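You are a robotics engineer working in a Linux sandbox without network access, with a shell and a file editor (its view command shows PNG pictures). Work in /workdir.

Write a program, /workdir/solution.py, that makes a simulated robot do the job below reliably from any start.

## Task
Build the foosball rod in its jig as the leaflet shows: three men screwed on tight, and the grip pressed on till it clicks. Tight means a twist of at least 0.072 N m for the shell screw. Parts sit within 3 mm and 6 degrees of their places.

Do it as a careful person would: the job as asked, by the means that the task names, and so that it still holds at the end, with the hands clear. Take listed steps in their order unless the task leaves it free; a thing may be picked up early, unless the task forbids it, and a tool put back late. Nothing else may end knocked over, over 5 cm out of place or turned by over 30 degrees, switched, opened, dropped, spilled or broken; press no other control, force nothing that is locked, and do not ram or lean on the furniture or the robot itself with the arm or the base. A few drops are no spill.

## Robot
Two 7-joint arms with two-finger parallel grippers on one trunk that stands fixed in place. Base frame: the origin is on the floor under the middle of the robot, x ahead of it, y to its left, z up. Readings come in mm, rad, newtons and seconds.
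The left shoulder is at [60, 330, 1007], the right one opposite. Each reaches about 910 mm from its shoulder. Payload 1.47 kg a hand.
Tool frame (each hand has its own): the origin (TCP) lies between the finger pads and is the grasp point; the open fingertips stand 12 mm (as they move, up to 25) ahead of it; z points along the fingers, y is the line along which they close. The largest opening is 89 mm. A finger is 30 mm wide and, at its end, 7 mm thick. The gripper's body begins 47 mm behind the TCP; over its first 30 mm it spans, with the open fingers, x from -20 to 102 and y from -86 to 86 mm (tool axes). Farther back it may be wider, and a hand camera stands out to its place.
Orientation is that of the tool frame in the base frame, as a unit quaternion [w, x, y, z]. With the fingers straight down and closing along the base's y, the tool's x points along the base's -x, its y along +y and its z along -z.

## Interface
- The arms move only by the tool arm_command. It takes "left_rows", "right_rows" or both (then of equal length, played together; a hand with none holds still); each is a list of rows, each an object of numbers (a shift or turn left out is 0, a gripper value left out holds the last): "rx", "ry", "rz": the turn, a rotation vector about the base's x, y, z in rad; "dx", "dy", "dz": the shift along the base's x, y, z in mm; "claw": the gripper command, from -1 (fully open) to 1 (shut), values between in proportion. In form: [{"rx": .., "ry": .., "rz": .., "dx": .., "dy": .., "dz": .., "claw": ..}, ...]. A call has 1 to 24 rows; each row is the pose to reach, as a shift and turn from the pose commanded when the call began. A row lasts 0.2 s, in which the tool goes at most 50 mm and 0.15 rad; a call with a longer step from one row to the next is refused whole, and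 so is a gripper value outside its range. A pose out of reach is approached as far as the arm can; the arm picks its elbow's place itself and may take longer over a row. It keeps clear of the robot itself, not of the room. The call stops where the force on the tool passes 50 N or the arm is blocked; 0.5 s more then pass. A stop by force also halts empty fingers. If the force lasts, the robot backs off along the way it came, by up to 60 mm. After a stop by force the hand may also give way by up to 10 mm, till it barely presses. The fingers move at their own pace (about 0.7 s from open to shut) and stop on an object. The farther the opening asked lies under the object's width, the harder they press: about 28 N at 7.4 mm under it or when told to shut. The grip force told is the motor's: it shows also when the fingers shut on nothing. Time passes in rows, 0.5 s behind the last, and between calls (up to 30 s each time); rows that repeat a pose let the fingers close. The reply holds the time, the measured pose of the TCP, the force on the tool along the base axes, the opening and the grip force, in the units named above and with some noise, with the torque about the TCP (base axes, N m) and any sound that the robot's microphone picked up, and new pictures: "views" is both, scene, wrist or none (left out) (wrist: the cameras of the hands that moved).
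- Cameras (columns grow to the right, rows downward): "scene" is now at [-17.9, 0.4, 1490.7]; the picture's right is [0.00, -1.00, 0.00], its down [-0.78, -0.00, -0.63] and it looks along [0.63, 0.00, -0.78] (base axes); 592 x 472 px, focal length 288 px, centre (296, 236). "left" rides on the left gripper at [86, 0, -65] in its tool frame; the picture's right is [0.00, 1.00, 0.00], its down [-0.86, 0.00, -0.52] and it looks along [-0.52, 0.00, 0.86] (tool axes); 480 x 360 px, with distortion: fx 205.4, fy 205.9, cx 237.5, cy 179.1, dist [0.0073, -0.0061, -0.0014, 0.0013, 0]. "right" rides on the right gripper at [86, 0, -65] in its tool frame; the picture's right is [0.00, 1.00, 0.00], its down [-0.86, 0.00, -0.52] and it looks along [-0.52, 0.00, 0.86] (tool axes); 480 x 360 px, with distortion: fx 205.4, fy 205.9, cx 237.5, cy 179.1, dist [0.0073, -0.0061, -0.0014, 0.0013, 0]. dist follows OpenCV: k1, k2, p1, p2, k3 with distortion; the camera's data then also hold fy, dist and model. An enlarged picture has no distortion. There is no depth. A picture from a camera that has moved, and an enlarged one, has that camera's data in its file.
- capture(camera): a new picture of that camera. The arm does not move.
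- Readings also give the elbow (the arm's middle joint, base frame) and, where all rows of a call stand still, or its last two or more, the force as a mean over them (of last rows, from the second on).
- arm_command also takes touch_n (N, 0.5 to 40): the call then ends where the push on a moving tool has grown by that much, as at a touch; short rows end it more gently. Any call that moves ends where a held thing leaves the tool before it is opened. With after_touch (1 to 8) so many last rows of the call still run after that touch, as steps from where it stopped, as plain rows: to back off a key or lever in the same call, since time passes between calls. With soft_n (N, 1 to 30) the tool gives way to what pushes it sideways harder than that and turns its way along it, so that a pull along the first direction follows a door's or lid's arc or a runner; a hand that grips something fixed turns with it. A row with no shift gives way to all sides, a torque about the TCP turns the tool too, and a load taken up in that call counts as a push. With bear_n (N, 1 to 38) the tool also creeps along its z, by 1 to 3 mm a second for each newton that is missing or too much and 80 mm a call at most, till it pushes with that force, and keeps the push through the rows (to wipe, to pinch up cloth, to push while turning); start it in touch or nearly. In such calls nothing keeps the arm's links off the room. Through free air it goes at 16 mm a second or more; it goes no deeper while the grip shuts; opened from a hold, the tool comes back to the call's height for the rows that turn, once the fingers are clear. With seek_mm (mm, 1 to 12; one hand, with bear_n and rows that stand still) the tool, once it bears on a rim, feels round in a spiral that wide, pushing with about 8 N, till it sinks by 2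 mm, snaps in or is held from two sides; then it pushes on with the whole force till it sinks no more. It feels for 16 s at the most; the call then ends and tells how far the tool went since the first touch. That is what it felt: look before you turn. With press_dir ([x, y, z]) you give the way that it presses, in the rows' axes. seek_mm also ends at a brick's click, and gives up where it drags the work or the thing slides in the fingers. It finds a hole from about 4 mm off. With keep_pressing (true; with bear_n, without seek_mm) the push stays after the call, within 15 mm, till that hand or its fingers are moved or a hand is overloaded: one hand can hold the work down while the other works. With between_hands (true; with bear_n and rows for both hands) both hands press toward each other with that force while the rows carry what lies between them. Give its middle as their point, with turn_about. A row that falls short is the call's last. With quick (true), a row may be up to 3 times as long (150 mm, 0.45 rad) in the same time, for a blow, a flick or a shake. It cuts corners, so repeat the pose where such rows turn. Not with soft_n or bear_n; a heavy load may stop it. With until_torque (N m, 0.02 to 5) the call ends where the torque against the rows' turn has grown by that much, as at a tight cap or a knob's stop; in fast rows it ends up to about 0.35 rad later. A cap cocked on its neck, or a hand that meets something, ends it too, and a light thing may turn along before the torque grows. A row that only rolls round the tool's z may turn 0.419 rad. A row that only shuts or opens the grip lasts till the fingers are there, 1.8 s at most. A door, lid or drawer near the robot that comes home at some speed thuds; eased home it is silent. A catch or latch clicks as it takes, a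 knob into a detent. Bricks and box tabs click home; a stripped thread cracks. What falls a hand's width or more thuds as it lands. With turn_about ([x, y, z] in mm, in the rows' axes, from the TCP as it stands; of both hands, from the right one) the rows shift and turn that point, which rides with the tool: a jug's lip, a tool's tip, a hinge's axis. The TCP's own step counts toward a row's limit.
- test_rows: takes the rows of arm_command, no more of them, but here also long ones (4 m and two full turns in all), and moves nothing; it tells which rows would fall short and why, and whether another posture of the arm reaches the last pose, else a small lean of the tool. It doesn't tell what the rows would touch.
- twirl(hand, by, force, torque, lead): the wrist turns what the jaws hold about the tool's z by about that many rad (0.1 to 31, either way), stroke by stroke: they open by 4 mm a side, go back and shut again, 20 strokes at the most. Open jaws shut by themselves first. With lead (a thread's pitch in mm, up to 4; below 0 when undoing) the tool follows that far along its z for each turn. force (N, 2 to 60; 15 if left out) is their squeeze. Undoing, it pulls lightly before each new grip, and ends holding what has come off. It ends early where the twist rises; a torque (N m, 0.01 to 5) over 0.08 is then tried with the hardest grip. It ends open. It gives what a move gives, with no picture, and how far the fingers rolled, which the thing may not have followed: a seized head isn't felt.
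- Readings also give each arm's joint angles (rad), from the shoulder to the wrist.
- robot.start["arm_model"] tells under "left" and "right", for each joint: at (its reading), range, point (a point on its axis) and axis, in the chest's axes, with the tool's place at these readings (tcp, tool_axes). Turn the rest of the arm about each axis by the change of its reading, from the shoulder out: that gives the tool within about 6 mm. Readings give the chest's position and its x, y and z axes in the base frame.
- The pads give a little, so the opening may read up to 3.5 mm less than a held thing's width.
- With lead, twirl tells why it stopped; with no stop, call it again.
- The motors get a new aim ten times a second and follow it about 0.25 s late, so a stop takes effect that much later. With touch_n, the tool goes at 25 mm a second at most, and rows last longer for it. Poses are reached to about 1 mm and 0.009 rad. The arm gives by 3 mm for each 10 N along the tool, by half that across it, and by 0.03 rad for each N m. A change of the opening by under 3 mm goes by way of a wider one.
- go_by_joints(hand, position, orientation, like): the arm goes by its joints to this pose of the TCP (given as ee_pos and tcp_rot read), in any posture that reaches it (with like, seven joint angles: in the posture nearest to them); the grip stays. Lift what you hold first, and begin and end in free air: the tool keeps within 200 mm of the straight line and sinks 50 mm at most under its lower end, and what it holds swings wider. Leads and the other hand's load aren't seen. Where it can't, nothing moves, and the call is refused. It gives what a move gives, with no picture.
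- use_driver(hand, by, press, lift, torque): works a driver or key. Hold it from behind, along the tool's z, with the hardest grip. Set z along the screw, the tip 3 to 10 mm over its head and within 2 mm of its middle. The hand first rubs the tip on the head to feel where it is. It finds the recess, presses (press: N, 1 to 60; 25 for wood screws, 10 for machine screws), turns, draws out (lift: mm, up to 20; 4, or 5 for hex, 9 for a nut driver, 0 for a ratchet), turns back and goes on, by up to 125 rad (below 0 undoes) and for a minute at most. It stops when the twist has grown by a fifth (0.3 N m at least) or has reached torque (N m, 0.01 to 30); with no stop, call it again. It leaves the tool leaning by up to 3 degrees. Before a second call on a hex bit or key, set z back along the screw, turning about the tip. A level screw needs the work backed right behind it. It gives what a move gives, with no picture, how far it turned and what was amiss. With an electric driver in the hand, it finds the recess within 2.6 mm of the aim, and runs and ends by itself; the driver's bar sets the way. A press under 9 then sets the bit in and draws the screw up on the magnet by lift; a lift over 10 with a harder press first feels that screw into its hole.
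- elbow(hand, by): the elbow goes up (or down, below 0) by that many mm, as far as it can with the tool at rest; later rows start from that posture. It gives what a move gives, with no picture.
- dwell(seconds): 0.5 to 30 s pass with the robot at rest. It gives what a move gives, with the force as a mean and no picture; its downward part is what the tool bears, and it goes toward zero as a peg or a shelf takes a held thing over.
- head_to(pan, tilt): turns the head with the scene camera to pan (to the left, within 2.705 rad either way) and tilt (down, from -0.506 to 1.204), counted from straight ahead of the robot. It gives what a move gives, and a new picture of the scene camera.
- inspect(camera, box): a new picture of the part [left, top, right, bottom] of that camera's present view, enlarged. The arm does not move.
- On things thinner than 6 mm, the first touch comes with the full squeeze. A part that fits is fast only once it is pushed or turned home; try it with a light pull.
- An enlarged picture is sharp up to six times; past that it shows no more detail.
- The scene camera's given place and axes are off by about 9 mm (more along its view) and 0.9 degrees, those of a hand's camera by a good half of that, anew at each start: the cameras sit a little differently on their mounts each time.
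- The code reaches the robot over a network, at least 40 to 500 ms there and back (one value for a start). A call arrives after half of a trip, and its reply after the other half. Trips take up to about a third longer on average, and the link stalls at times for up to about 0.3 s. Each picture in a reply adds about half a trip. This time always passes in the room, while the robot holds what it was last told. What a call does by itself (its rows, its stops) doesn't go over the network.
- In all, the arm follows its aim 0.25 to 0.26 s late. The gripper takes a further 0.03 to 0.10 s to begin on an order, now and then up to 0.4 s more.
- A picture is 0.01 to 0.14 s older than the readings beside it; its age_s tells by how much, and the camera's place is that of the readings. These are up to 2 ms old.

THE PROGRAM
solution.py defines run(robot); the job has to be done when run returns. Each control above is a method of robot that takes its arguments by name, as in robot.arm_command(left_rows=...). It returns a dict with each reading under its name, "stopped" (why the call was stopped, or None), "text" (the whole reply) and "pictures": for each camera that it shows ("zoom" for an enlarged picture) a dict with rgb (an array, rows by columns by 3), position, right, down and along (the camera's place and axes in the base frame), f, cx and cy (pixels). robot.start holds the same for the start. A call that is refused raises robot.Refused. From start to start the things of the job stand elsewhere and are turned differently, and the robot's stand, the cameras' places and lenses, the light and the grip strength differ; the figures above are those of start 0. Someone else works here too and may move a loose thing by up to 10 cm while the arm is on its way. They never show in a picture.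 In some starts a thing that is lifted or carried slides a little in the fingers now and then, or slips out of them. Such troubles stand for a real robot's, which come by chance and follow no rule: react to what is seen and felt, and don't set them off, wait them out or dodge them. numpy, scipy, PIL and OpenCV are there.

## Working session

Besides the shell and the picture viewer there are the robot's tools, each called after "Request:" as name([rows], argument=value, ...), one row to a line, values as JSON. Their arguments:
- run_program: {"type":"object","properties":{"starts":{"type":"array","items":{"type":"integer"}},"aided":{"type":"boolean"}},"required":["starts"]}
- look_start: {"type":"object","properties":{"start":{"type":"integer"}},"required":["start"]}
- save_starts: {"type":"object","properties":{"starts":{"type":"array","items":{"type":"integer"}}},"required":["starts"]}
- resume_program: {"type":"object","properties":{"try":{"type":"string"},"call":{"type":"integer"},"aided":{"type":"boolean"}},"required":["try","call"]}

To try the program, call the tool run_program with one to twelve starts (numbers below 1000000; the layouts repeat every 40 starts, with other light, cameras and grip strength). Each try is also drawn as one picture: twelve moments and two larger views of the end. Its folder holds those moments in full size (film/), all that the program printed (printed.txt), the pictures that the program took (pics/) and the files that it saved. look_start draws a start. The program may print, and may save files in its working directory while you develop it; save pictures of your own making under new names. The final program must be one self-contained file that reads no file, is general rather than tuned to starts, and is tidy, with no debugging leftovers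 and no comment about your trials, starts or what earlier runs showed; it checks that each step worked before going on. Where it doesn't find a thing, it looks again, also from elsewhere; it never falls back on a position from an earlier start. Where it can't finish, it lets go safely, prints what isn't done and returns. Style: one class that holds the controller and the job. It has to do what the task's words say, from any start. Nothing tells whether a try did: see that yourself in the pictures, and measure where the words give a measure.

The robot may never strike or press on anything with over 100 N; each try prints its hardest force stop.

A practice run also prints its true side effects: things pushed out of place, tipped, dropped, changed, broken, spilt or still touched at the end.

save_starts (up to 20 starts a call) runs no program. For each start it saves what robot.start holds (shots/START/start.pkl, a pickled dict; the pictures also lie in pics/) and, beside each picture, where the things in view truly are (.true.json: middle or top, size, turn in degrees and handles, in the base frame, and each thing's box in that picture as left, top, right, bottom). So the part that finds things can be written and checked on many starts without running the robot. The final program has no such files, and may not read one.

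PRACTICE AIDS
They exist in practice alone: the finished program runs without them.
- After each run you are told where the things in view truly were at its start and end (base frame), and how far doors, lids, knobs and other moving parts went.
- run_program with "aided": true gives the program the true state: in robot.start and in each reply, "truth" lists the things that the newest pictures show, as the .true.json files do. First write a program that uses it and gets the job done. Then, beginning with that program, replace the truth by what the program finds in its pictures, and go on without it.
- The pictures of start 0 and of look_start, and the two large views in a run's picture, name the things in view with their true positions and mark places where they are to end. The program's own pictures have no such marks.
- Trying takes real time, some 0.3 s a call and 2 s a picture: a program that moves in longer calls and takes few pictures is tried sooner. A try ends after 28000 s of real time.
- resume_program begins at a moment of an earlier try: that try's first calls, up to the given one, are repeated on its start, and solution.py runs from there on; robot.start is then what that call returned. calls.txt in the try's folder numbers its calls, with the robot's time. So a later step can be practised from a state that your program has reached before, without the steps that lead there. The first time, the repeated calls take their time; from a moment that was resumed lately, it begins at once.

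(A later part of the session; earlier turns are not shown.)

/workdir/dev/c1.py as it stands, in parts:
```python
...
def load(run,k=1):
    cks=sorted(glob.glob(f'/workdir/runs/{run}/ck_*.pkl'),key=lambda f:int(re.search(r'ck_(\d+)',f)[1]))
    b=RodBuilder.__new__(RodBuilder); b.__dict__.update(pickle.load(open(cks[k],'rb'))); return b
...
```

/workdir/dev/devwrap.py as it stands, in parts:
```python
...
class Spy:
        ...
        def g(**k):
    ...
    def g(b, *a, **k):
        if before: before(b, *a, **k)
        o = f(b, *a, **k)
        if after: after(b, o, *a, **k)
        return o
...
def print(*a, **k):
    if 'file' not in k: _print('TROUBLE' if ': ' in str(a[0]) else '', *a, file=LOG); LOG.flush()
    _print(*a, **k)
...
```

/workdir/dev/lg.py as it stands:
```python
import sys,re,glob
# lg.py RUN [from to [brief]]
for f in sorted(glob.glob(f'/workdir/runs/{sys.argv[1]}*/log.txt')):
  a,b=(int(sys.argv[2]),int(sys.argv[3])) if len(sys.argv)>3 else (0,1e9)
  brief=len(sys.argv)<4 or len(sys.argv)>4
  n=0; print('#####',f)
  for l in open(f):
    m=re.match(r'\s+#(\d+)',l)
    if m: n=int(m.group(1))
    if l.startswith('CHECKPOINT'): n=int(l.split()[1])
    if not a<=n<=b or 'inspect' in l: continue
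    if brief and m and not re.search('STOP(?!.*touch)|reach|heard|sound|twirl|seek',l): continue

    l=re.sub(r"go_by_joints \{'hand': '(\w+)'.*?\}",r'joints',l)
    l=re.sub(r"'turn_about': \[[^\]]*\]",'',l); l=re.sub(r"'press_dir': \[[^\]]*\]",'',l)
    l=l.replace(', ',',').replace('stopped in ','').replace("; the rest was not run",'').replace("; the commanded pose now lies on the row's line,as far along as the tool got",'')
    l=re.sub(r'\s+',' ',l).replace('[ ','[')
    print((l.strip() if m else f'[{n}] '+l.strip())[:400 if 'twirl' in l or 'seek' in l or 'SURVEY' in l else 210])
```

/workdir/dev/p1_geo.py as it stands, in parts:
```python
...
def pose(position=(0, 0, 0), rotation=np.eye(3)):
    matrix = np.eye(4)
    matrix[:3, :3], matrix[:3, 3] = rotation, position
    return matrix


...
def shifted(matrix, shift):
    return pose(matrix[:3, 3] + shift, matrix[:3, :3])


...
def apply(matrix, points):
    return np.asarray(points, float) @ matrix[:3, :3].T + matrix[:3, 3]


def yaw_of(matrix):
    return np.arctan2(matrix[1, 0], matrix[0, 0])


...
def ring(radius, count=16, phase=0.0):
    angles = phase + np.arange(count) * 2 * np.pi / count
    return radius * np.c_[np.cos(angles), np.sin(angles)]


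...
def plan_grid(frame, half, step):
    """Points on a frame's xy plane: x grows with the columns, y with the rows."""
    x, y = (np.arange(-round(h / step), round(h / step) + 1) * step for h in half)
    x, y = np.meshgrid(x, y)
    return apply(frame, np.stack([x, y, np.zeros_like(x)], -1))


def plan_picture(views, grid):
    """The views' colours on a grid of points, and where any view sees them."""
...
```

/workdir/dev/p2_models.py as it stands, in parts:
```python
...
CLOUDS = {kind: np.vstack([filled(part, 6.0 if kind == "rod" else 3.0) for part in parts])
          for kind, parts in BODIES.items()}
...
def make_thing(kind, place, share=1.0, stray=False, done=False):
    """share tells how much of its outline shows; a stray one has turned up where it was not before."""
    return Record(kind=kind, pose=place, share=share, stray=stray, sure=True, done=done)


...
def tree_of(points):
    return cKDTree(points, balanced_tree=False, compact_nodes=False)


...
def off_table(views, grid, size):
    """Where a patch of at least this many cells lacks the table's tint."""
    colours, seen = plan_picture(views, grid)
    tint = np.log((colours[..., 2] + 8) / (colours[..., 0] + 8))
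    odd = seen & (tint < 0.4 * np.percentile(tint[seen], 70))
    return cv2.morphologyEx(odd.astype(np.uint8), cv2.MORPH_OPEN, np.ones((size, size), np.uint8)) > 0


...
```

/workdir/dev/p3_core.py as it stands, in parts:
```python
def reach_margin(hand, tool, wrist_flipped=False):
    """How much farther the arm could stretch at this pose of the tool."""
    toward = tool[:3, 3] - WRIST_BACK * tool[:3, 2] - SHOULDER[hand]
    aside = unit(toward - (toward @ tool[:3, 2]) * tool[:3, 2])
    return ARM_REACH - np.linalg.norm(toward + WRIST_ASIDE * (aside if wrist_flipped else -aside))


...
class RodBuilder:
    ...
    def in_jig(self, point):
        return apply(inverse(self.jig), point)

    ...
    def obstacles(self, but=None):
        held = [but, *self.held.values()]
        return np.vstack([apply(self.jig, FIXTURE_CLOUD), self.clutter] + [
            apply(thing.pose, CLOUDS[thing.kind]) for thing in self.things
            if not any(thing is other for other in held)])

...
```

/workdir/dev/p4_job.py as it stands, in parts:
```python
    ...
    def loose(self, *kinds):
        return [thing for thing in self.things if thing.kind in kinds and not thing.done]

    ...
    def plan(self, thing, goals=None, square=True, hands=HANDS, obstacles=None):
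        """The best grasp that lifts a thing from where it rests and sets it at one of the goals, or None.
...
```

```bash
cd /workdir; cat dev/d20.py dev/c1.py dev/x20.py dev/xfull.py; cat dev/devwrap.py | head -150; python3 dev/lg.py 044 740 826 | grep -v '^#' | cut -c1-200 | tail -40
```

```text
from c1 import *
b=load('043_start67',-1); g=b.loose('grip')[0]
points=b.obstacles(but=g); cloud=apply(g.pose,CLOUDS['grip'])
print(b.in_jig(apply(g.pose,[(-55,0,0),(55,0,0)])))
walls=tree_of(points[points[:,2]>cloud[:,2].min()+2,:2])
for way in ((-35,0),(-25,-25),(-42,-42),(-23,-55),(-38,-92),(-70,-70),(-53,-129),(0,-100),(-30,30),(-35,60)):
    w=np.r_[way,0]; t=make_thing('grip',shifted(g.pose,w))
    o=[(round(reach_margin('right',tool)),round(b.clearance(tool,38,tree_of(points)),1)) for c,tool,wd in grasp_options(t,False) if within_reach('right',tool)]
    print(way,[round(walls.query((cloud+s*w)[:,:2])[0].min()) for s in (0,.15,.3,.6,1)],bool(b.plan(t,square=False,obstacles=points)),len(o),max(o,key=lambda a:a[1],default=None))
import pickle,glob,re,sys
src=''.join(open(f'/workdir/dev/{p}.py').read() for p in ('p1_geo','p2_models','p3_core','p4_job'))
exec(src)
np.set_printoptions(suppress=True,precision=2,linewidth=200)
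def load(run,k=1):
    cks=sorted(glob.glob(f'/workdir/runs/{run}/ck_*.pkl'),key=lambda f:int(re.search(r'ck_(\d+)',f)[1]))
    b=RodBuilder.__new__(RodBuilder); b.__dict__.update(pickle.load(open(cks[k],'rb'))); return b
if __name__=='__main__':
  for s in (0,1,3,5,6,7,8,9):
    b=load(f'031_start{s}')
    print('start',s,b.jig[:3,3],round(yaw_of(b.jig)*1000,1))
    for cam in HANDS:
        r=[(project(make_view(p,b.mount_error[c]),apply(b.jig,LABELS[i]))-px)/pixels_per_mm(make_view(p),apply(b.jig,LABELS[i])) for c,p,i,px in b.sightings if c==cam]
        print('  ',cam,b.mount_error[cam]*[1,1,1,1e3,1e3,1e3],'n',len(r),'res mm',np.linalg.norm(r,axis=1))
def run(robot):
    run_from(robot, resume=('043_start67', 740), first='the grip')
ATTEMPTS = 5
def run(robot):
    run_from(robot)


# ---- development only
import pickle, sys, time, traceback, json
np.set_printoptions(suppress=True, precision=2, linewidth=200)
def note(*a):
    print(*a, file=LOG); LOG.flush()
class Spy:
    def __init__(s, robot, n=0):
        s.r, s.n, s.start, s.Refused = robot, n, robot.start, robot.Refused
    def __getattr__(s, name):
        f = getattr(s.r, name)
        def g(**k):
            try:
                o = f(**k)
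            except s.Refused as e:
                note('   REFUSED', name, e); raise
            s.n += 1
            hs = [h for h in HANDS if (h + '_rows' in k or k.get('hand') == h) and h + '_ee_pos' in o]
            opts = {a: b for a, b in k.items() if 'rows' not in a}
            t = ' '.join(f"{h[0]}x{len(k.get(h+'_rows',[]))} {np.round(o[h+'_ee_pos'],1).tolist()} F{o[h+'_contact_force']} T{o[h+'_ft_torque']} w{o[h+'_gripper_width']} g{o[h+'_grasp_force']}" + (f" q{np.round(o[h+'_joint angles'],2).tolist()}" if len(k.get(h+'_rows',[]))>5 else '') for h in hs)
            extra = [l for l in o['text'].split('\n') if not l.startswith(('left_', 'right_', 'time:', 'chest', 'head pan', 'stopped', 'left joints allow', 'right joints allow')) and l != o.get('stopped')] if name not in ('inspect', 'capture', 'head_to') else ''
            note(f"   #{s.n} t{o.get('time',0):.0f} {name.replace('arm_command','')} {opts or ''} {t}", 'STOP:' + o['stopped'].replace('the force on the tool changed by as much as was asked','touch')[:160] if o.get('stopped') else '', ' | '.join(extra)[:400])
            return o
        return g
def checkpoint(b, tag=''):
    d = {k: v for k, v in b.__dict__.items() if k not in ('robot','steps')}
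    d['readings'] = {k: v for k, v in d['readings'].items() if k != 'pictures'}
    pickle.dump(d, open(f'ck_{b.robot.n}.pkl', 'wb')); note('CHECKPOINT', b.robot.n, tag)
def make_builder(robot, resume=None):
    global LOG
    LOG = open('log.txt', 'w')
    if resume:
        import glob
        b = RodBuilder.__new__(RodBuilder)
        b.__dict__.update(pickle.load(open(glob.glob(f'/workdir/runs/{resume[0]}*/ck_{resume[1]}.pkl')[0], 'rb')))
        b.robot = Spy(robot, resume[1]); b.readings.update(robot.start)
        return b
    return RodBuilder(Spy(robot))
def debug_fit(view, kind, guess, place, share, b):
    im = view.rgb.copy(); pts, n = outline(view, MODELS[kind], place)
    for p in project(view, apply(place, pts)): cv2.circle(im, tuple(np.round(p*16).astype(int)), 10, (0,255,0), -1, cv2.LINE_AA, 4)
    cv2.imwrite(f'fit_{b.robot.n:04d}.jpg', im[..., ::-1])
    pickle.dump((view, kind, guess, place, b.jig), open(f'fit_{b.robot.n:04d}.pkl', 'wb'))
    d = inverse(guess) @ place
    note(f'FIT {kind} {share:.2f} moved', d[:3,3], np.round(turn_vector(d[:3,:3])*1000).astype(int), 'in jig', np.round(b.in_jig(place[:3,3]),1))
def spy_on(name, after=None, before=None):
    f = getattr(RodBuilder, name)
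    def g(b, *a, **k):
        if before: before(b, *a, **k)
        o = f(b, *a, **k)
        if after: after(b, o, *a, **k)
        return o
    setattr(RodBuilder, name, g)
spy_on('refit', lambda b, o, hand, kind, guess, *a, **k: debug_fit(o.view, kind, guess, o.pose, o.share, b))
spy_on('slide_in', lambda b, o, hand, place, way, *a, **k: note('SLID short', round(way @ (place - b.held_pose(hand))[:3,3], 2), b.in_jig(b.held_pose(hand)[:3,3])))
spy_on('tuck_in', lambda b, o, hand, home: note('TUCKED', apply(inverse(home), b.held_pose(hand)[:3,3])))
spy_on('find_mouth', lambda b, o, grip: note('MOUTH toward', b.jig[:3,:3].T @ grip.pose[:3,0]))
spy_on('draw_driver', lambda b, o, hand, head: note('DRAWN'))
spy_on('feel_height', lambda b, o, *a, **k: note('HEIGHT', round(o, 2)))
spy_on('twist_felt', lambda b, o, hand, head: note('TWIST', round(o, 3), 'tip', b.in_jig(apply(b.held_pose(hand), DRIVER_TIP)), 'az', round(np.arctan2(b.tool(hand)[1,2], b.tool(hand)[0,2]), 2)))
spy_on('survey', lambda b, o: note('SURVEY', [(t.kind, *np.round(b.in_jig(middle_of(t))[:2]).astype(int).tolist(), round(float(t.share), 2)) for t in b.things if not t.done and hasattr(t, 'share')], len(b.clutter)))
_sp = search_pose
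def search_pose(views, kind, centre, support, known):
    t0 = time.time(); thing, score = _sp(views, kind, centre, support, known); b = support.__self__
    note('SEARCH', kind, 'at', b.in_jig(centre).round(), 'score', round(score, 2), 'share', round(thing.share, 2), 'found', b.in_jig(middle_of(thing)).round(1), 'x', (b.jig[:3,:3].T @ thing.pose[:3,0]).round(2), 'zz', round(thing.pose[2,2], 2), f'{time.time()-t0:.0f}s')
    ims = []
    for v in views:
        im = v.rgb.copy()
        for p in project(v, apply(thing.pose, outline(v, MODELS[kind], thing.pose)[0])): cv2.circle(im, tuple(np.round(p*16).astype(int)), 12, (0,255,0), -1, cv2.LINE_AA, 4)
        ims.append(cv2.resize(im, (320, 240), interpolation=cv2.INTER_AREA))
    im = np.hstack(ims + [ims[0]*0]*(3-len(ims))); cv2.putText(im, f'{b.robot.n} {kind} {score:.2f}', (2,14), 0, 0.5, (255,255,0), 1)
    cv2.imwrite(f'search_{b.robot.n:04d}_{kind}.jpg', im[..., ::-1])
    pickle.dump((views, kind, centre, b.jig, known), open(f'search_{b.robot.n:04d}_{kind}.pkl', 'wb'))
    return thing, score
spy_on('drag', before=lambda b, t: note('DRAG', t.kind, b.in_jig(middle_of(t)).round()))
spy_on('turn_over', before=lambda b, t: note('TURNOVER', t.kind, b.in_jig(middle_of(t)).round()))
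spy_on('calibrate', lambda b, o, hand: note('CAL', b.jig[:3,3], round(yaw_of(b.jig), 4), b.mount_error[hand]*[1,1,1,1000,1000,1000]))
spy_on('pick', before=lambda b, p: note('PICK', p.thing.kind, p.hand, round(p.cost, 1), 'at', np.round(b.in_jig(middle_of(p.thing))), 'to', np.round(b.in_jig(p.goal[:3,3]))))
spy_on('attempt', before=lambda b, name, step: (checkpoint(b, f'== {name} (real {time.time()-T0:.0f} s)')))
T0 = time.time()
_print = print
def print(*a, **k):
    if 'file' not in k: _print('TROUBLE' if ': ' in str(a[0]) else '', *a, file=LOG); LOG.flush()
    _print(*a, **k)
def run_from(robot, resume=None, first=None, last=None):
    b = make_builder(robot, resume)
    if first or last:
        steps = list(b.steps()); names = [n for n, _ in steps]
        steps = steps[names.index(first) if first else 0:names.index(last)+1 if last else None]
        b.steps = lambda: steps
    try:
        b.run()
    except Exception:
        print(traceback.format_exc())
    return b
def shot(b, hand, head, tag):
    v=b.look(hand,head+corners(*[(-12,12)]*3)); c=np.round(project(v,head)).astype(int)
    o=np.clip(c-(60,75),0,(360,240)); im=cv2.resize(v.rgb[o[1]:o[1]+120,o[0]:o[0]+120],None,fx=2,fy=2,interpolation=cv2.INTER_CUBIC)
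    tip=apply(b.held_pose(hand),DRIVER_TIP)
    for p,c in ((tip,(0,255,0)),(head,(0,255,255))):
        q=(project(v,p)-o+.5)*2-.5; cv2.circle(im,tuple(np.round(q).astype(int)),2,c,-1)
    cv2.imwrite(f'shot_{b.robot.n:04d}.png',im[...,::-1])
    tr=[(x['centre'],x['yaw']) for x in b.readings.get('truth',[]) if 'shell screw' in x['name'] and np.linalg.norm((x['centre']-head)[:2])<6]
    note(tag,'tip-head',tip-head,tr)
spy_on('set_driver', lambda b, o, hand, nest, az: shot(b, hand, o, 'SET'))
spy_on('sweep', lambda b, o, hand, head, az: shot(b, hand, head, 'SWEPT'))
_bc = bore_contrast
def bore_contrast(view, end):
    c = _bc(view, end); note('BORE', round(c, 2), end[:3,0], round(unit(view.position-end[:3,3])@end[:3,0], 2)); return c
[740] CHECKPOINT 740 == the grip (real 1413 s)
[744] FIT grip 0.92 moved [0.37 1.04 0.27] [1 1 8] in jig [192.1 -255.8 -2.2]
[744] BORE 0.04 [0.12 -0.99 -0. ] 0.35
[748] FIT grip 0.86 moved [0.09 -0.11 0.22] [0 -2 -2] in jig [192. -255.9 -2. ]
[748] BORE 0.23 [-0.12 0.99 -0. ] 0.49
[748] MOUTH toward [-0.12 0.99 -0. ]
[748] DRAG grip [192. -256. -2.]
[754] TROUBLE the grip: the grip could not be gripped where it lay
[767] SEARCH grip at [170. -247. 0.] score 1.99 share 1.0 found [174.6 -247.5 -1.8] x [-0.11 0.99 0.01] zz 0.99 1s
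[767] SEARCH grip at [175. -247. -2.] score 1.99 share 1.0 found [174.6 -247.5 -1.9] x [-0.11 0.99 0.01] zz 0.99 1s
[767] SURVEY [('driver',-165,-165,1.0),('grip',175,-247,1.0)] 7529
[770] FIT grip 0.93 moved [0.39 0.29 -0.12] [0 2 8] in jig [174.1 -247.1 -2.1]
[770] BORE 0.01 [0.12 -0.99 -0.01] 0.36
[770] MOUTH toward [-0.12 0.99 0.01]
[770] PICK grip right 6.4 at [174. -247. -2.] to [70. -330. -2.]
[774] FIT grip 0.74 moved [-0.7 0.48 0.14] [1 0 4] in jig [173.7 -247.9 -2. ]
[779] TROUBLE the grip: the fingers did not get the grip
[794] SEARCH grip at [171. -256. 0.] score 1.99 share 1.0 found [174.4 -247.6 -1.8] x [-0.12 0.99 0.01] zz 0.99 1s
[794] SEARCH grip at [174. -248. -2.] score 1.99 share 0.99 found [174.4 -247.6 -1.8] x [-0.12 0.99 0.01] zz 0.99 1s
[794] SURVEY [('driver',-165,-165,1.0),('grip',174,-248,0.99)] 7529
[797] FIT grip 0.94 moved [0.45 0.17 -0.12] [0 2 8] in jig [174.1 -247.1 -2. ]
[797] BORE 0.01 [0.13 -0.99 -0.01] 0.36
[797] MOUTH toward [-0.12 0.99 0.01]
[797] PICK grip right 7.5 at [174. -247. -2.] to [70. -330. -2.]
[801] FIT grip 0.80 moved [0.74 -0.05 0.12] [1 1 -4] in jig [174.1 -246.4 -1.9]
[806] TROUBLE the grip: the fingers did not get the grip
[821] SEARCH grip at [171. -253. 0.] score 1.99 share 0.99 found [175.4 -247.6 -1.7] x [-0.11 0.99 0.01] zz 0.99 1s
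[821] SEARCH grip at [175. -248. -2.] score 1.99 share 0.99 found [175.4 -247.6 -1.7] x [-0.11 0.99 0.01] zz 0.99 1s
[821] SURVEY [('driver',-165,-165,1.0),('grip',175,-248,0.99)] 7529
[824] FIT grip 0.93 moved [0.18 0.38 -0.11] [0 1 8] in jig [174.9 -247.5 -1.9]
[824] BORE 0.01 [0.12 -0.99 -0.01] 0.36
[824] MOUTH toward [-0.12 0.99 0.01]
[824] PICK grip right 10.3 at [175. -247. -2.] to [70. -330. -2.]
```

```bash
cd /workdir/dev; cat > d21.py <<'E'
from c1 import *
import time
b=load('043_start67',-1); g=b.loose('grip')[0]
points=b.obstacles(but=g); cloud=apply(g.pose,CLOUDS['grip'])
print(b.in_jig(apply(g.pose,[(-55,0,0),(55,0,0)])), b.jig[:3,3], yaw_of(b.jig))
walls=tree_of(points[points[:,2]>cloud[:,2].min()+2,:2])
t0=time.time()
for length in (20,35,60,100):
  for w in np.c_[ring(length),np.zeros(16)]:
    rooms=[round(walls.query((cloud+s*w)[:,:2])[0].min()) for s in (0,.15,.3,.6,1)]
    if min(rooms)>min(rooms[0],5)-1:
        p=b.plan(make_thing('grip',shifted(g.pose,w)),square=False,obstacles=points)
        if p:
            tool=shifted(g.pose,w)@p.grasp
            print(w.round(),rooms,round(p.cost,1),'lean',np.arcsin(tool[2,:2]).round(2),'margin',round(reach_margin('right',tool)),round(time.time()-t0,1))
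E
python3 d21.py; grep -h -B0 -A0 "w3[0-9]\.[0-9] g2" ../runs/043_start6*/log.txt | awk '{for(i=1;i<=NF;i++) if($i ~ /^w3/) print $i}' | sort | uniq -c | sort -k2 | awk '{printf "%s:%s ",$2,$1}'
```

```text
[[ 184.87 -200.94   -2.48]
 [ 197.23 -310.24   -2.45]] [693.58 -79.94 757.61] 0.0017495775837870875
[-14.  14.   0.] [35, 34, 32, 28, 23] 4.1 lean [ 0.   -0.44] margin 9 0.9
[-18.   8.   0.] [35, 33, 30, 25, 18] 3.8 lean [ 0.   -0.44] margin 13 1.1
[-20.   0.   0.] [35, 33, 30, 24, 16] 4.4 lean [ 0.   -0.44] margin 16 1.2
[-18.  -8.   0.] [35, 33, 30, 24, 16] 4.5 lean [ 0.   -0.44] margin 15 1.3
[-14. -14.   0.] [35, 33, 31, 26, 20] 6.4 lean [ 0.   -0.44] margin 11 1.4
[-13.  32.   0.] [35, 34, 33, 30, 25] 4.2 lean [ 0.   -0.44] margin 7 2.8
[-25.  25.   0.] [35, 32, 29, 22, 14] 4.3 lean [ 0.   -0.44] margin 19 3.0
[-32.  13.   0.] [35, 31, 26, 17, 5] 4.8 lean [ 0.   -0.44] margin 27 3.1
[-25. -25.   0.] [35, 31, 27, 19, 8] 5.0 lean [ 0.   -0.44] margin 11 3.3
[-23.  55.   0.] [35, 33, 31, 25, 16] 4.5 lean [ 0.   -0.44] margin 16 4.4
[-23. -55.   0.] [35, 31, 27, 18, 7] 4.1 lean [ 0.   -0.44] margin 12 4.6
[-38. -92.   0.] [35, 28, 21, 7, 12] 2.7 lean [ 0.   -0.44] margin 27 5.5
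w31.0:34 w31.2:5 w31.3:18 w31.4:39 w31.5:14 w31.6:67 w31.7:13 w31.8:73 w31.9:126 w32.0:227 w32.1:173 w32.2:135 w32.3:26 w32.4:14 w32.5:16 w32.6:12 w32.7:10 w32.8:11 w32.9:77 w33.0:39 w33.1:60 w33.2:97 w33.3:59 w33.4:72 w33.5:48 w33.6:68 w33.7:20 w33.8:16 w33.9:17 
```

```bash
cd /workdir/dev; cat slips.py x19.py ed.py mk.sh mkfinal.sh lg.py; ls ../runs | tail -30; python3 lg.py 043_start62 2>/dev/null | grep -n "CHECKPOINT" | head -30
```

```text
# ---- slip harness
TRUE = {'back': 'back shell', 'front': 'front shell', 'screw': 'shell screw', 'grip': 'rod grip', 'driver': 'screwdriver'}
class Slippy(Spy):
    due = None; dropped = None; truth = {}
    def __getattr__(s, name):
        g = Spy.__getattr__(s, name)
        def h(**k):
            if s.due and name == 'arm_command' and s.due[0] + '_rows' in k and s.b.held[s.due[0]]:
                hand, left = s.due; rows = k[hand + '_rows']; thing = s.b.held[hand]
                if left < len(rows) and len(rows) < 20 and len(k) == 1:
                    i = max(int(left), 0); rows += [dict(rows[-1]) for _ in range(max(i + 4 - len(rows), 0))]
                    for j, r in enumerate(rows):
                        if j >= i: r['claw'] = 1 - 2 * (thing.gripped_width + 5) / 89 if j < i + 2 else 1.0
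                    s.due = None
                    s.dropped = (thing.kind, s.b.held_pose(hand)[:3, 3] + [rows[i].get(a, 0) for a in ('dx', 'dy', 'dz')])
                    note('DROP', thing.kind, 'from', s.b.in_jig(s.dropped[1]).round())
                    g(**k); k = {hand + '_rows': [{'claw': 1.0}]}
                else: s.due = (hand, left - len(rows) - 3)
            o = g(**k)
            if name == 'inspect' and 'truth' in o: s.seen += o['truth']
            return o
        return h
def with_slips(b, chance, most, seed=0):
    s = b.robot = Slippy(b.robot.r, b.robot.n); s.b = b; s.seen = []; s.count = 0
    s.rng = np.random.default_rng(int(abs(b.readings['left_ee_pos'][0]) * 10 + abs(b.cameras['scene']['position'][0]) * 100) + seed)
    def after_pick(b, o, plan):
        s.due = None
        if s.count < most and s.rng.random() < chance.get(plan.thing.kind, 0):
            s.due = (plan.hand, s.rng.uniform(0, 18)); s.count += 1
    def after_survey(b, o):
        if s.dropped:
            kind, at = s.dropped; s.dropped = None
            tr = [t for t in s.seen if TRUE[kind] in t['name']]
            t = min(tr, key=lambda t: np.linalg.norm((t['centre'] - at)[:2]), default=None)
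            c = np.array(t['centre']) if t else at
            mine = min(b.loose(kind), key=lambda m: np.linalg.norm(middle_of(m) - c), default=None)
            note('LANDED', kind, t and (b.in_jig(c).round(), t['yaw'], t['tilt']), 'mine', mine and (b.in_jig(middle_of(mine)).round(), round(np.degrees(yaw_of(mine.pose))), round(mine.share, 2)))
            v = b.look('scene', c + corners(*[(-40, 40)] * 3)); im = v.rgb.copy()
            if mine:
                for p in project(v, apply(mine.pose, outline(v, MODELS[kind], mine.pose)[0])): cv2.circle(im, tuple(np.round(p).astype(int)), 0, (0, 255, 0), -1)
            q = np.clip(np.round(project(v, c)).astype(int) - (130, 110), 0, (592 - 260, 472 - 220))
            cv2.imwrite(f'drop_{s.n:04d}.png', im[q[1]:q[1] + 220, q[0]:q[0] + 260, ::-1])
            pickle.dump((VIEWS, s.seen, b.jig, [t for t in b.things if t.done]), open(f'drop_{s.n:04d}.pkl', 'wb'))
    def before_attempt(b, *a): s.count = 0
    def keep(b, o): VIEWS[:] = o
    spy_on('table_views', keep)
    spy_on('pick', after_pick); spy_on('survey', after_survey, lambda b: s.seen.clear()); spy_on('attempt', before=before_attempt)
VIEWS = []
def run_steps(b, keep):
    steps = [s for s in b.steps() if keep(s[0])]
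    b.steps = lambda: steps
    try: b.run()
    except Exception: print(traceback.format_exc())

# ---- slip harness
TRUE = {'back': 'back shell', 'front': 'front shell', 'screw': 'shell screw', 'grip': 'rod grip', 'driver': 'screwdriver'}
class Slippy(Spy):
    due = None; dropped = None; truth = {}
    def __getattr__(s, name):
        g = Spy.__getattr__(s, name)
        def h(**k):
            if s.due and name == 'arm_command' and s.due[0] + '_rows' in k and s.b.held[s.due[0]]:
                hand, left = s.due; rows = k[hand + '_rows']; thing = s.b.held[hand]
                if left < len(rows) and len(rows) < 20 and len(k) == 1:
                    i = max(int(left), 0); rows += [dict(rows[-1]) for _ in range(max(i + 4 - len(rows), 0))]
                    for j, r in enumerate(rows):
                        if j >= i: r['claw'] = 1 - 2 * (thing.gripped_width + 5) / 89 if j < i + 2 else 1.0
                    s.due = None
                    s.dropped = (thing.kind, s.b.held_pose(hand)[:3, 3] + [rows[i].get(a, 0) for a in ('dx', 'dy', 'dz')])
                    note('DROP', thing.kind, 'from', s.b.in_jig(s.dropped[1]).round())
                    g(**k); k = {hand + '_rows': [{'claw': 1.0}]}
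                else: s.due = (hand, left - len(rows) - 3)
            o = g(**k)
            if name == 'inspect' and 'truth' in o: s.seen += o['truth']
            return o
        return h
def with_slips(b, chance, most, seed=0):
    s = b.robot = Slippy(b.robot.r, b.robot.n); s.b = b; s.seen = []; s.count = 0
    s.rng = np.random.default_rng(int(abs(b.readings['left_ee_pos'][0]) * 10 + abs(b.cameras['scene']['position'][0]) * 100) + seed)
    def after_pick(b, o, plan):
        s.due = None
        if s.count < most and s.rng.random() < chance.get(plan.thing.kind, 0):
            s.due = (plan.hand, s.rng.uniform(0, 18)); s.count += 1
    def after_survey(b, o):
        if s.dropped:
            kind, at = s.dropped; s.dropped = None
            tr = [t for t in s.seen if TRUE[kind] in t['name']]
            t = min(tr, key=lambda t: np.linalg.norm((t['centre'] - at)[:2]), default=None)
            c = np.array(t['centre']) if t else at
            mine = min(b.loose(kind), key=lambda m: np.linalg.norm(middle_of(m) - c), default=None)
            note('LANDED', kind, t and (b.in_jig(c).round(), t['yaw'], t['tilt']), 'mine', mine and (b.in_jig(middle_of(mine)).round(), round(np.degrees(yaw_of(mine.pose))), round(mine.share, 2)))
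            v = b.look('scene', c + corners(*[(-40, 40)] * 3)); im = v.rgb.copy()
            if mine:
                for p in project(v, apply(mine.pose, outline(v, MODELS[kind], mine.pose)[0])): cv2.circle(im, tuple(np.round(p).astype(int)), 0, (0, 255, 0), -1)
            q = np.clip(np.round(project(v, c)).astype(int) - (130, 110), 0, (592 - 260, 472 - 220))
            cv2.imwrite(f'drop_{s.n:04d}.png', im[q[1]:q[1] + 220, q[0]:q[0] + 260, ::-1])
            pickle.dump((VIEWS, s.seen, b.jig, [t for t in b.things if t.done]), open(f'drop_{s.n:04d}.pkl', 'wb'))
    def before_attempt(b, *a): s.count = 0
    def keep(b, o): VIEWS[:] = o
    spy_on('table_views', keep)
    spy_on('pick', after_pick); spy_on('survey', after_survey, lambda b: s.seen.clear()); spy_on('attempt', before=before_attempt)
VIEWS = []
def run_steps(b, keep):
    steps = [s for s in b.steps() if keep(s[0])]
    b.steps = lambda: steps
    try: b.run()
    except Exception: print(traceback.format_exc())

ATTEMPTS = 4
def run(robot):
    b = make_builder(robot)
    with_slips(b, {'driver': 1.0, 'screw': 0.3}, 1, 3)
    run_steps(b, lambda n: True)
def sub(path, old, new, count=1):
    s=open(path).read()
    assert s.count(old)>=1, (path, old)
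    assert count!=1 or s.count(old)==1, ('many', old)
    open(path,'w').write(s.replace(old,new))
def block(path, start, end, new):
    s=open(path).read()
    i=s.index(start); j=s.index(end,i) if end else len(s)
    open(path,'w').write(s[:i]+new+s[j:])
P1,P2,P3,P4=('/workdir/dev/'+p for p in ('p1_geo.py','p2_models.py','p3_core.py','p4_job.py'))
#!/bin/bash
cd /workdir/dev; cat p1_geo.py <(echo; echo) p2_models.py p3_core.py $( [ -f p4_job.py ] && echo p4_job.py ) devwrap.py $1 > ../solution.py; python3 -c "import ast;ast.parse(open('/workdir/solution.py').read())"
#!/bin/bash
cd /workdir/dev; cat p1_geo.py <(echo; echo) p2_models.py p3_core.py p4_job.py <(printf '\n\ndef run(robot):\n    RodBuilder(robot).run()\n') > ../solution.py; python3 -c "import ast;ast.parse(open('/workdir/solution.py').read())"
import sys,re,glob
# lg.py RUN [from to [brief]]
for f in sorted(glob.glob(f'/workdir/runs/{sys.argv[1]}*/log.txt')):
  a,b=(int(sys.argv[2]),int(sys.argv[3])) if len(sys.argv)>3 else (0,1e9)
  brief=len(sys.argv)<4 or len(sys.argv)>4
  n=0; print('#####',f)
  for l in open(f):
    m=re.match(r'\s+#(\d+)',l)
    if m: n=int(m.group(1))
    if l.startswith('CHECKPOINT'): n=int(l.split()[1])
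    if not a<=n<=b or 'inspect' in l: continue
    if brief and m and not re.search('STOP(?!.*touch)|reach|heard|sound|twirl|seek',l): continue

    l=re.sub(r"go_by_joints \{'hand': '(\w+)'.*?\}",r'joints',l)
    l=re.sub(r"'turn_about': \[[^\]]*\]",'',l); l=re.sub(r"'press_dir': \[[^\]]*\]",'',l)
    l=l.replace(', ',',').replace('stopped in ','').replace("; the rest was not run",'').replace("; the commanded pose now lies on the row's line,as far along as the tool got",'')
    l=re.sub(r'\s+',' ',l).replace('[ ','[')
    print((l.strip() if m else f'[{n}] '+l.strip())[:400 if 'twirl' in l or 'seek' in l or 'SURVEY' in l else 210])
039_start42
039_start43
039_start44
040_start45
040_start46
040_start47
040_start48
040_start49
040_start50
041_start54
041_start55
041_start56
041_start57
042_start54
042_start55
042_start56
042_start57
043_start58
043_start59
043_start60
043_start61
043_start62
043_start63
043_start64
043_start65
043_start66
043_start67
043_start68
043_start69
044_start67
2:[0] CHECKPOINT 0 == finding the jig (real 0 s)
6:[55] CHECKPOINT 55 == the left back shell (real 86 s)
12:[78] CHECKPOINT 78 == the middle back shell (real 120 s)
32:[152] CHECKPOINT 152 == the right back shell (real 234 s)
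40:[196] CHECKPOINT 196 == the rod (real 283 s)
45:[234] CHECKPOINT 234 == the right front shell (real 337 s)
52:[263] CHECKPOINT 263 == the middle front shell (real 368 s)
59:[287] CHECKPOINT 287 == the left front shell (real 399 s)
66:[311] CHECKPOINT 311 == starting the middle screw (real 427 s)
82:[382] CHECKPOINT 382 == tightening the middle screw (real 735 s)
97:[434] CHECKPOINT 434 == starting the left screw (real 829 s)
111:[491] CHECKPOINT 491 == tightening the left screw (real 1131 s)
128:[549] CHECKPOINT 549 == starting the right screw (real 1265 s)
150:[645] CHECKPOINT 645 == tightening the right screw (real 1722 s)
167:[702] CHECKPOINT 702 == putting the screwdriver back (real 1841 s)
168:[702] CHECKPOINT 702 == the grip (real 1841 s)
```

```bash
cd /workdir/dev; cp -r p1_geo.py p2_models.py p3_core.py p4_job.py /tmp/; mkdir -p bak/s4; cp p?_*.py bak/s4/; ls ../runs/*/drop_*.pkl | wc -l; cat > d22.py <<'E'
from c1 import *
import glob
fs=sorted(glob.glob('/workdir/runs/*/drop_*.pkl'))
ims=[]
for f in fs[::len(fs)//5][:5]:
    views,seen,jig,done=pickle.load(open(f,'rb'))
    grid=plan_grid(jig@pose((60,0,6)),(270,560),3.0)
    colours,s=plan_picture(views,grid)
    tint=np.log((colours[...,2]+8)/(colours[...,0]+8))
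    m=off_table(views,grid,1)&(tint>-0.4)
    ims.append(np.vstack([colours.astype(np.uint8),np.repeat(m[...,None],3,2).astype(np.uint8)*255]))
cv2.imwrite('m.png',np.hstack(ims)[...,::-1])
E
python3 d22.py
```

```text
101
```

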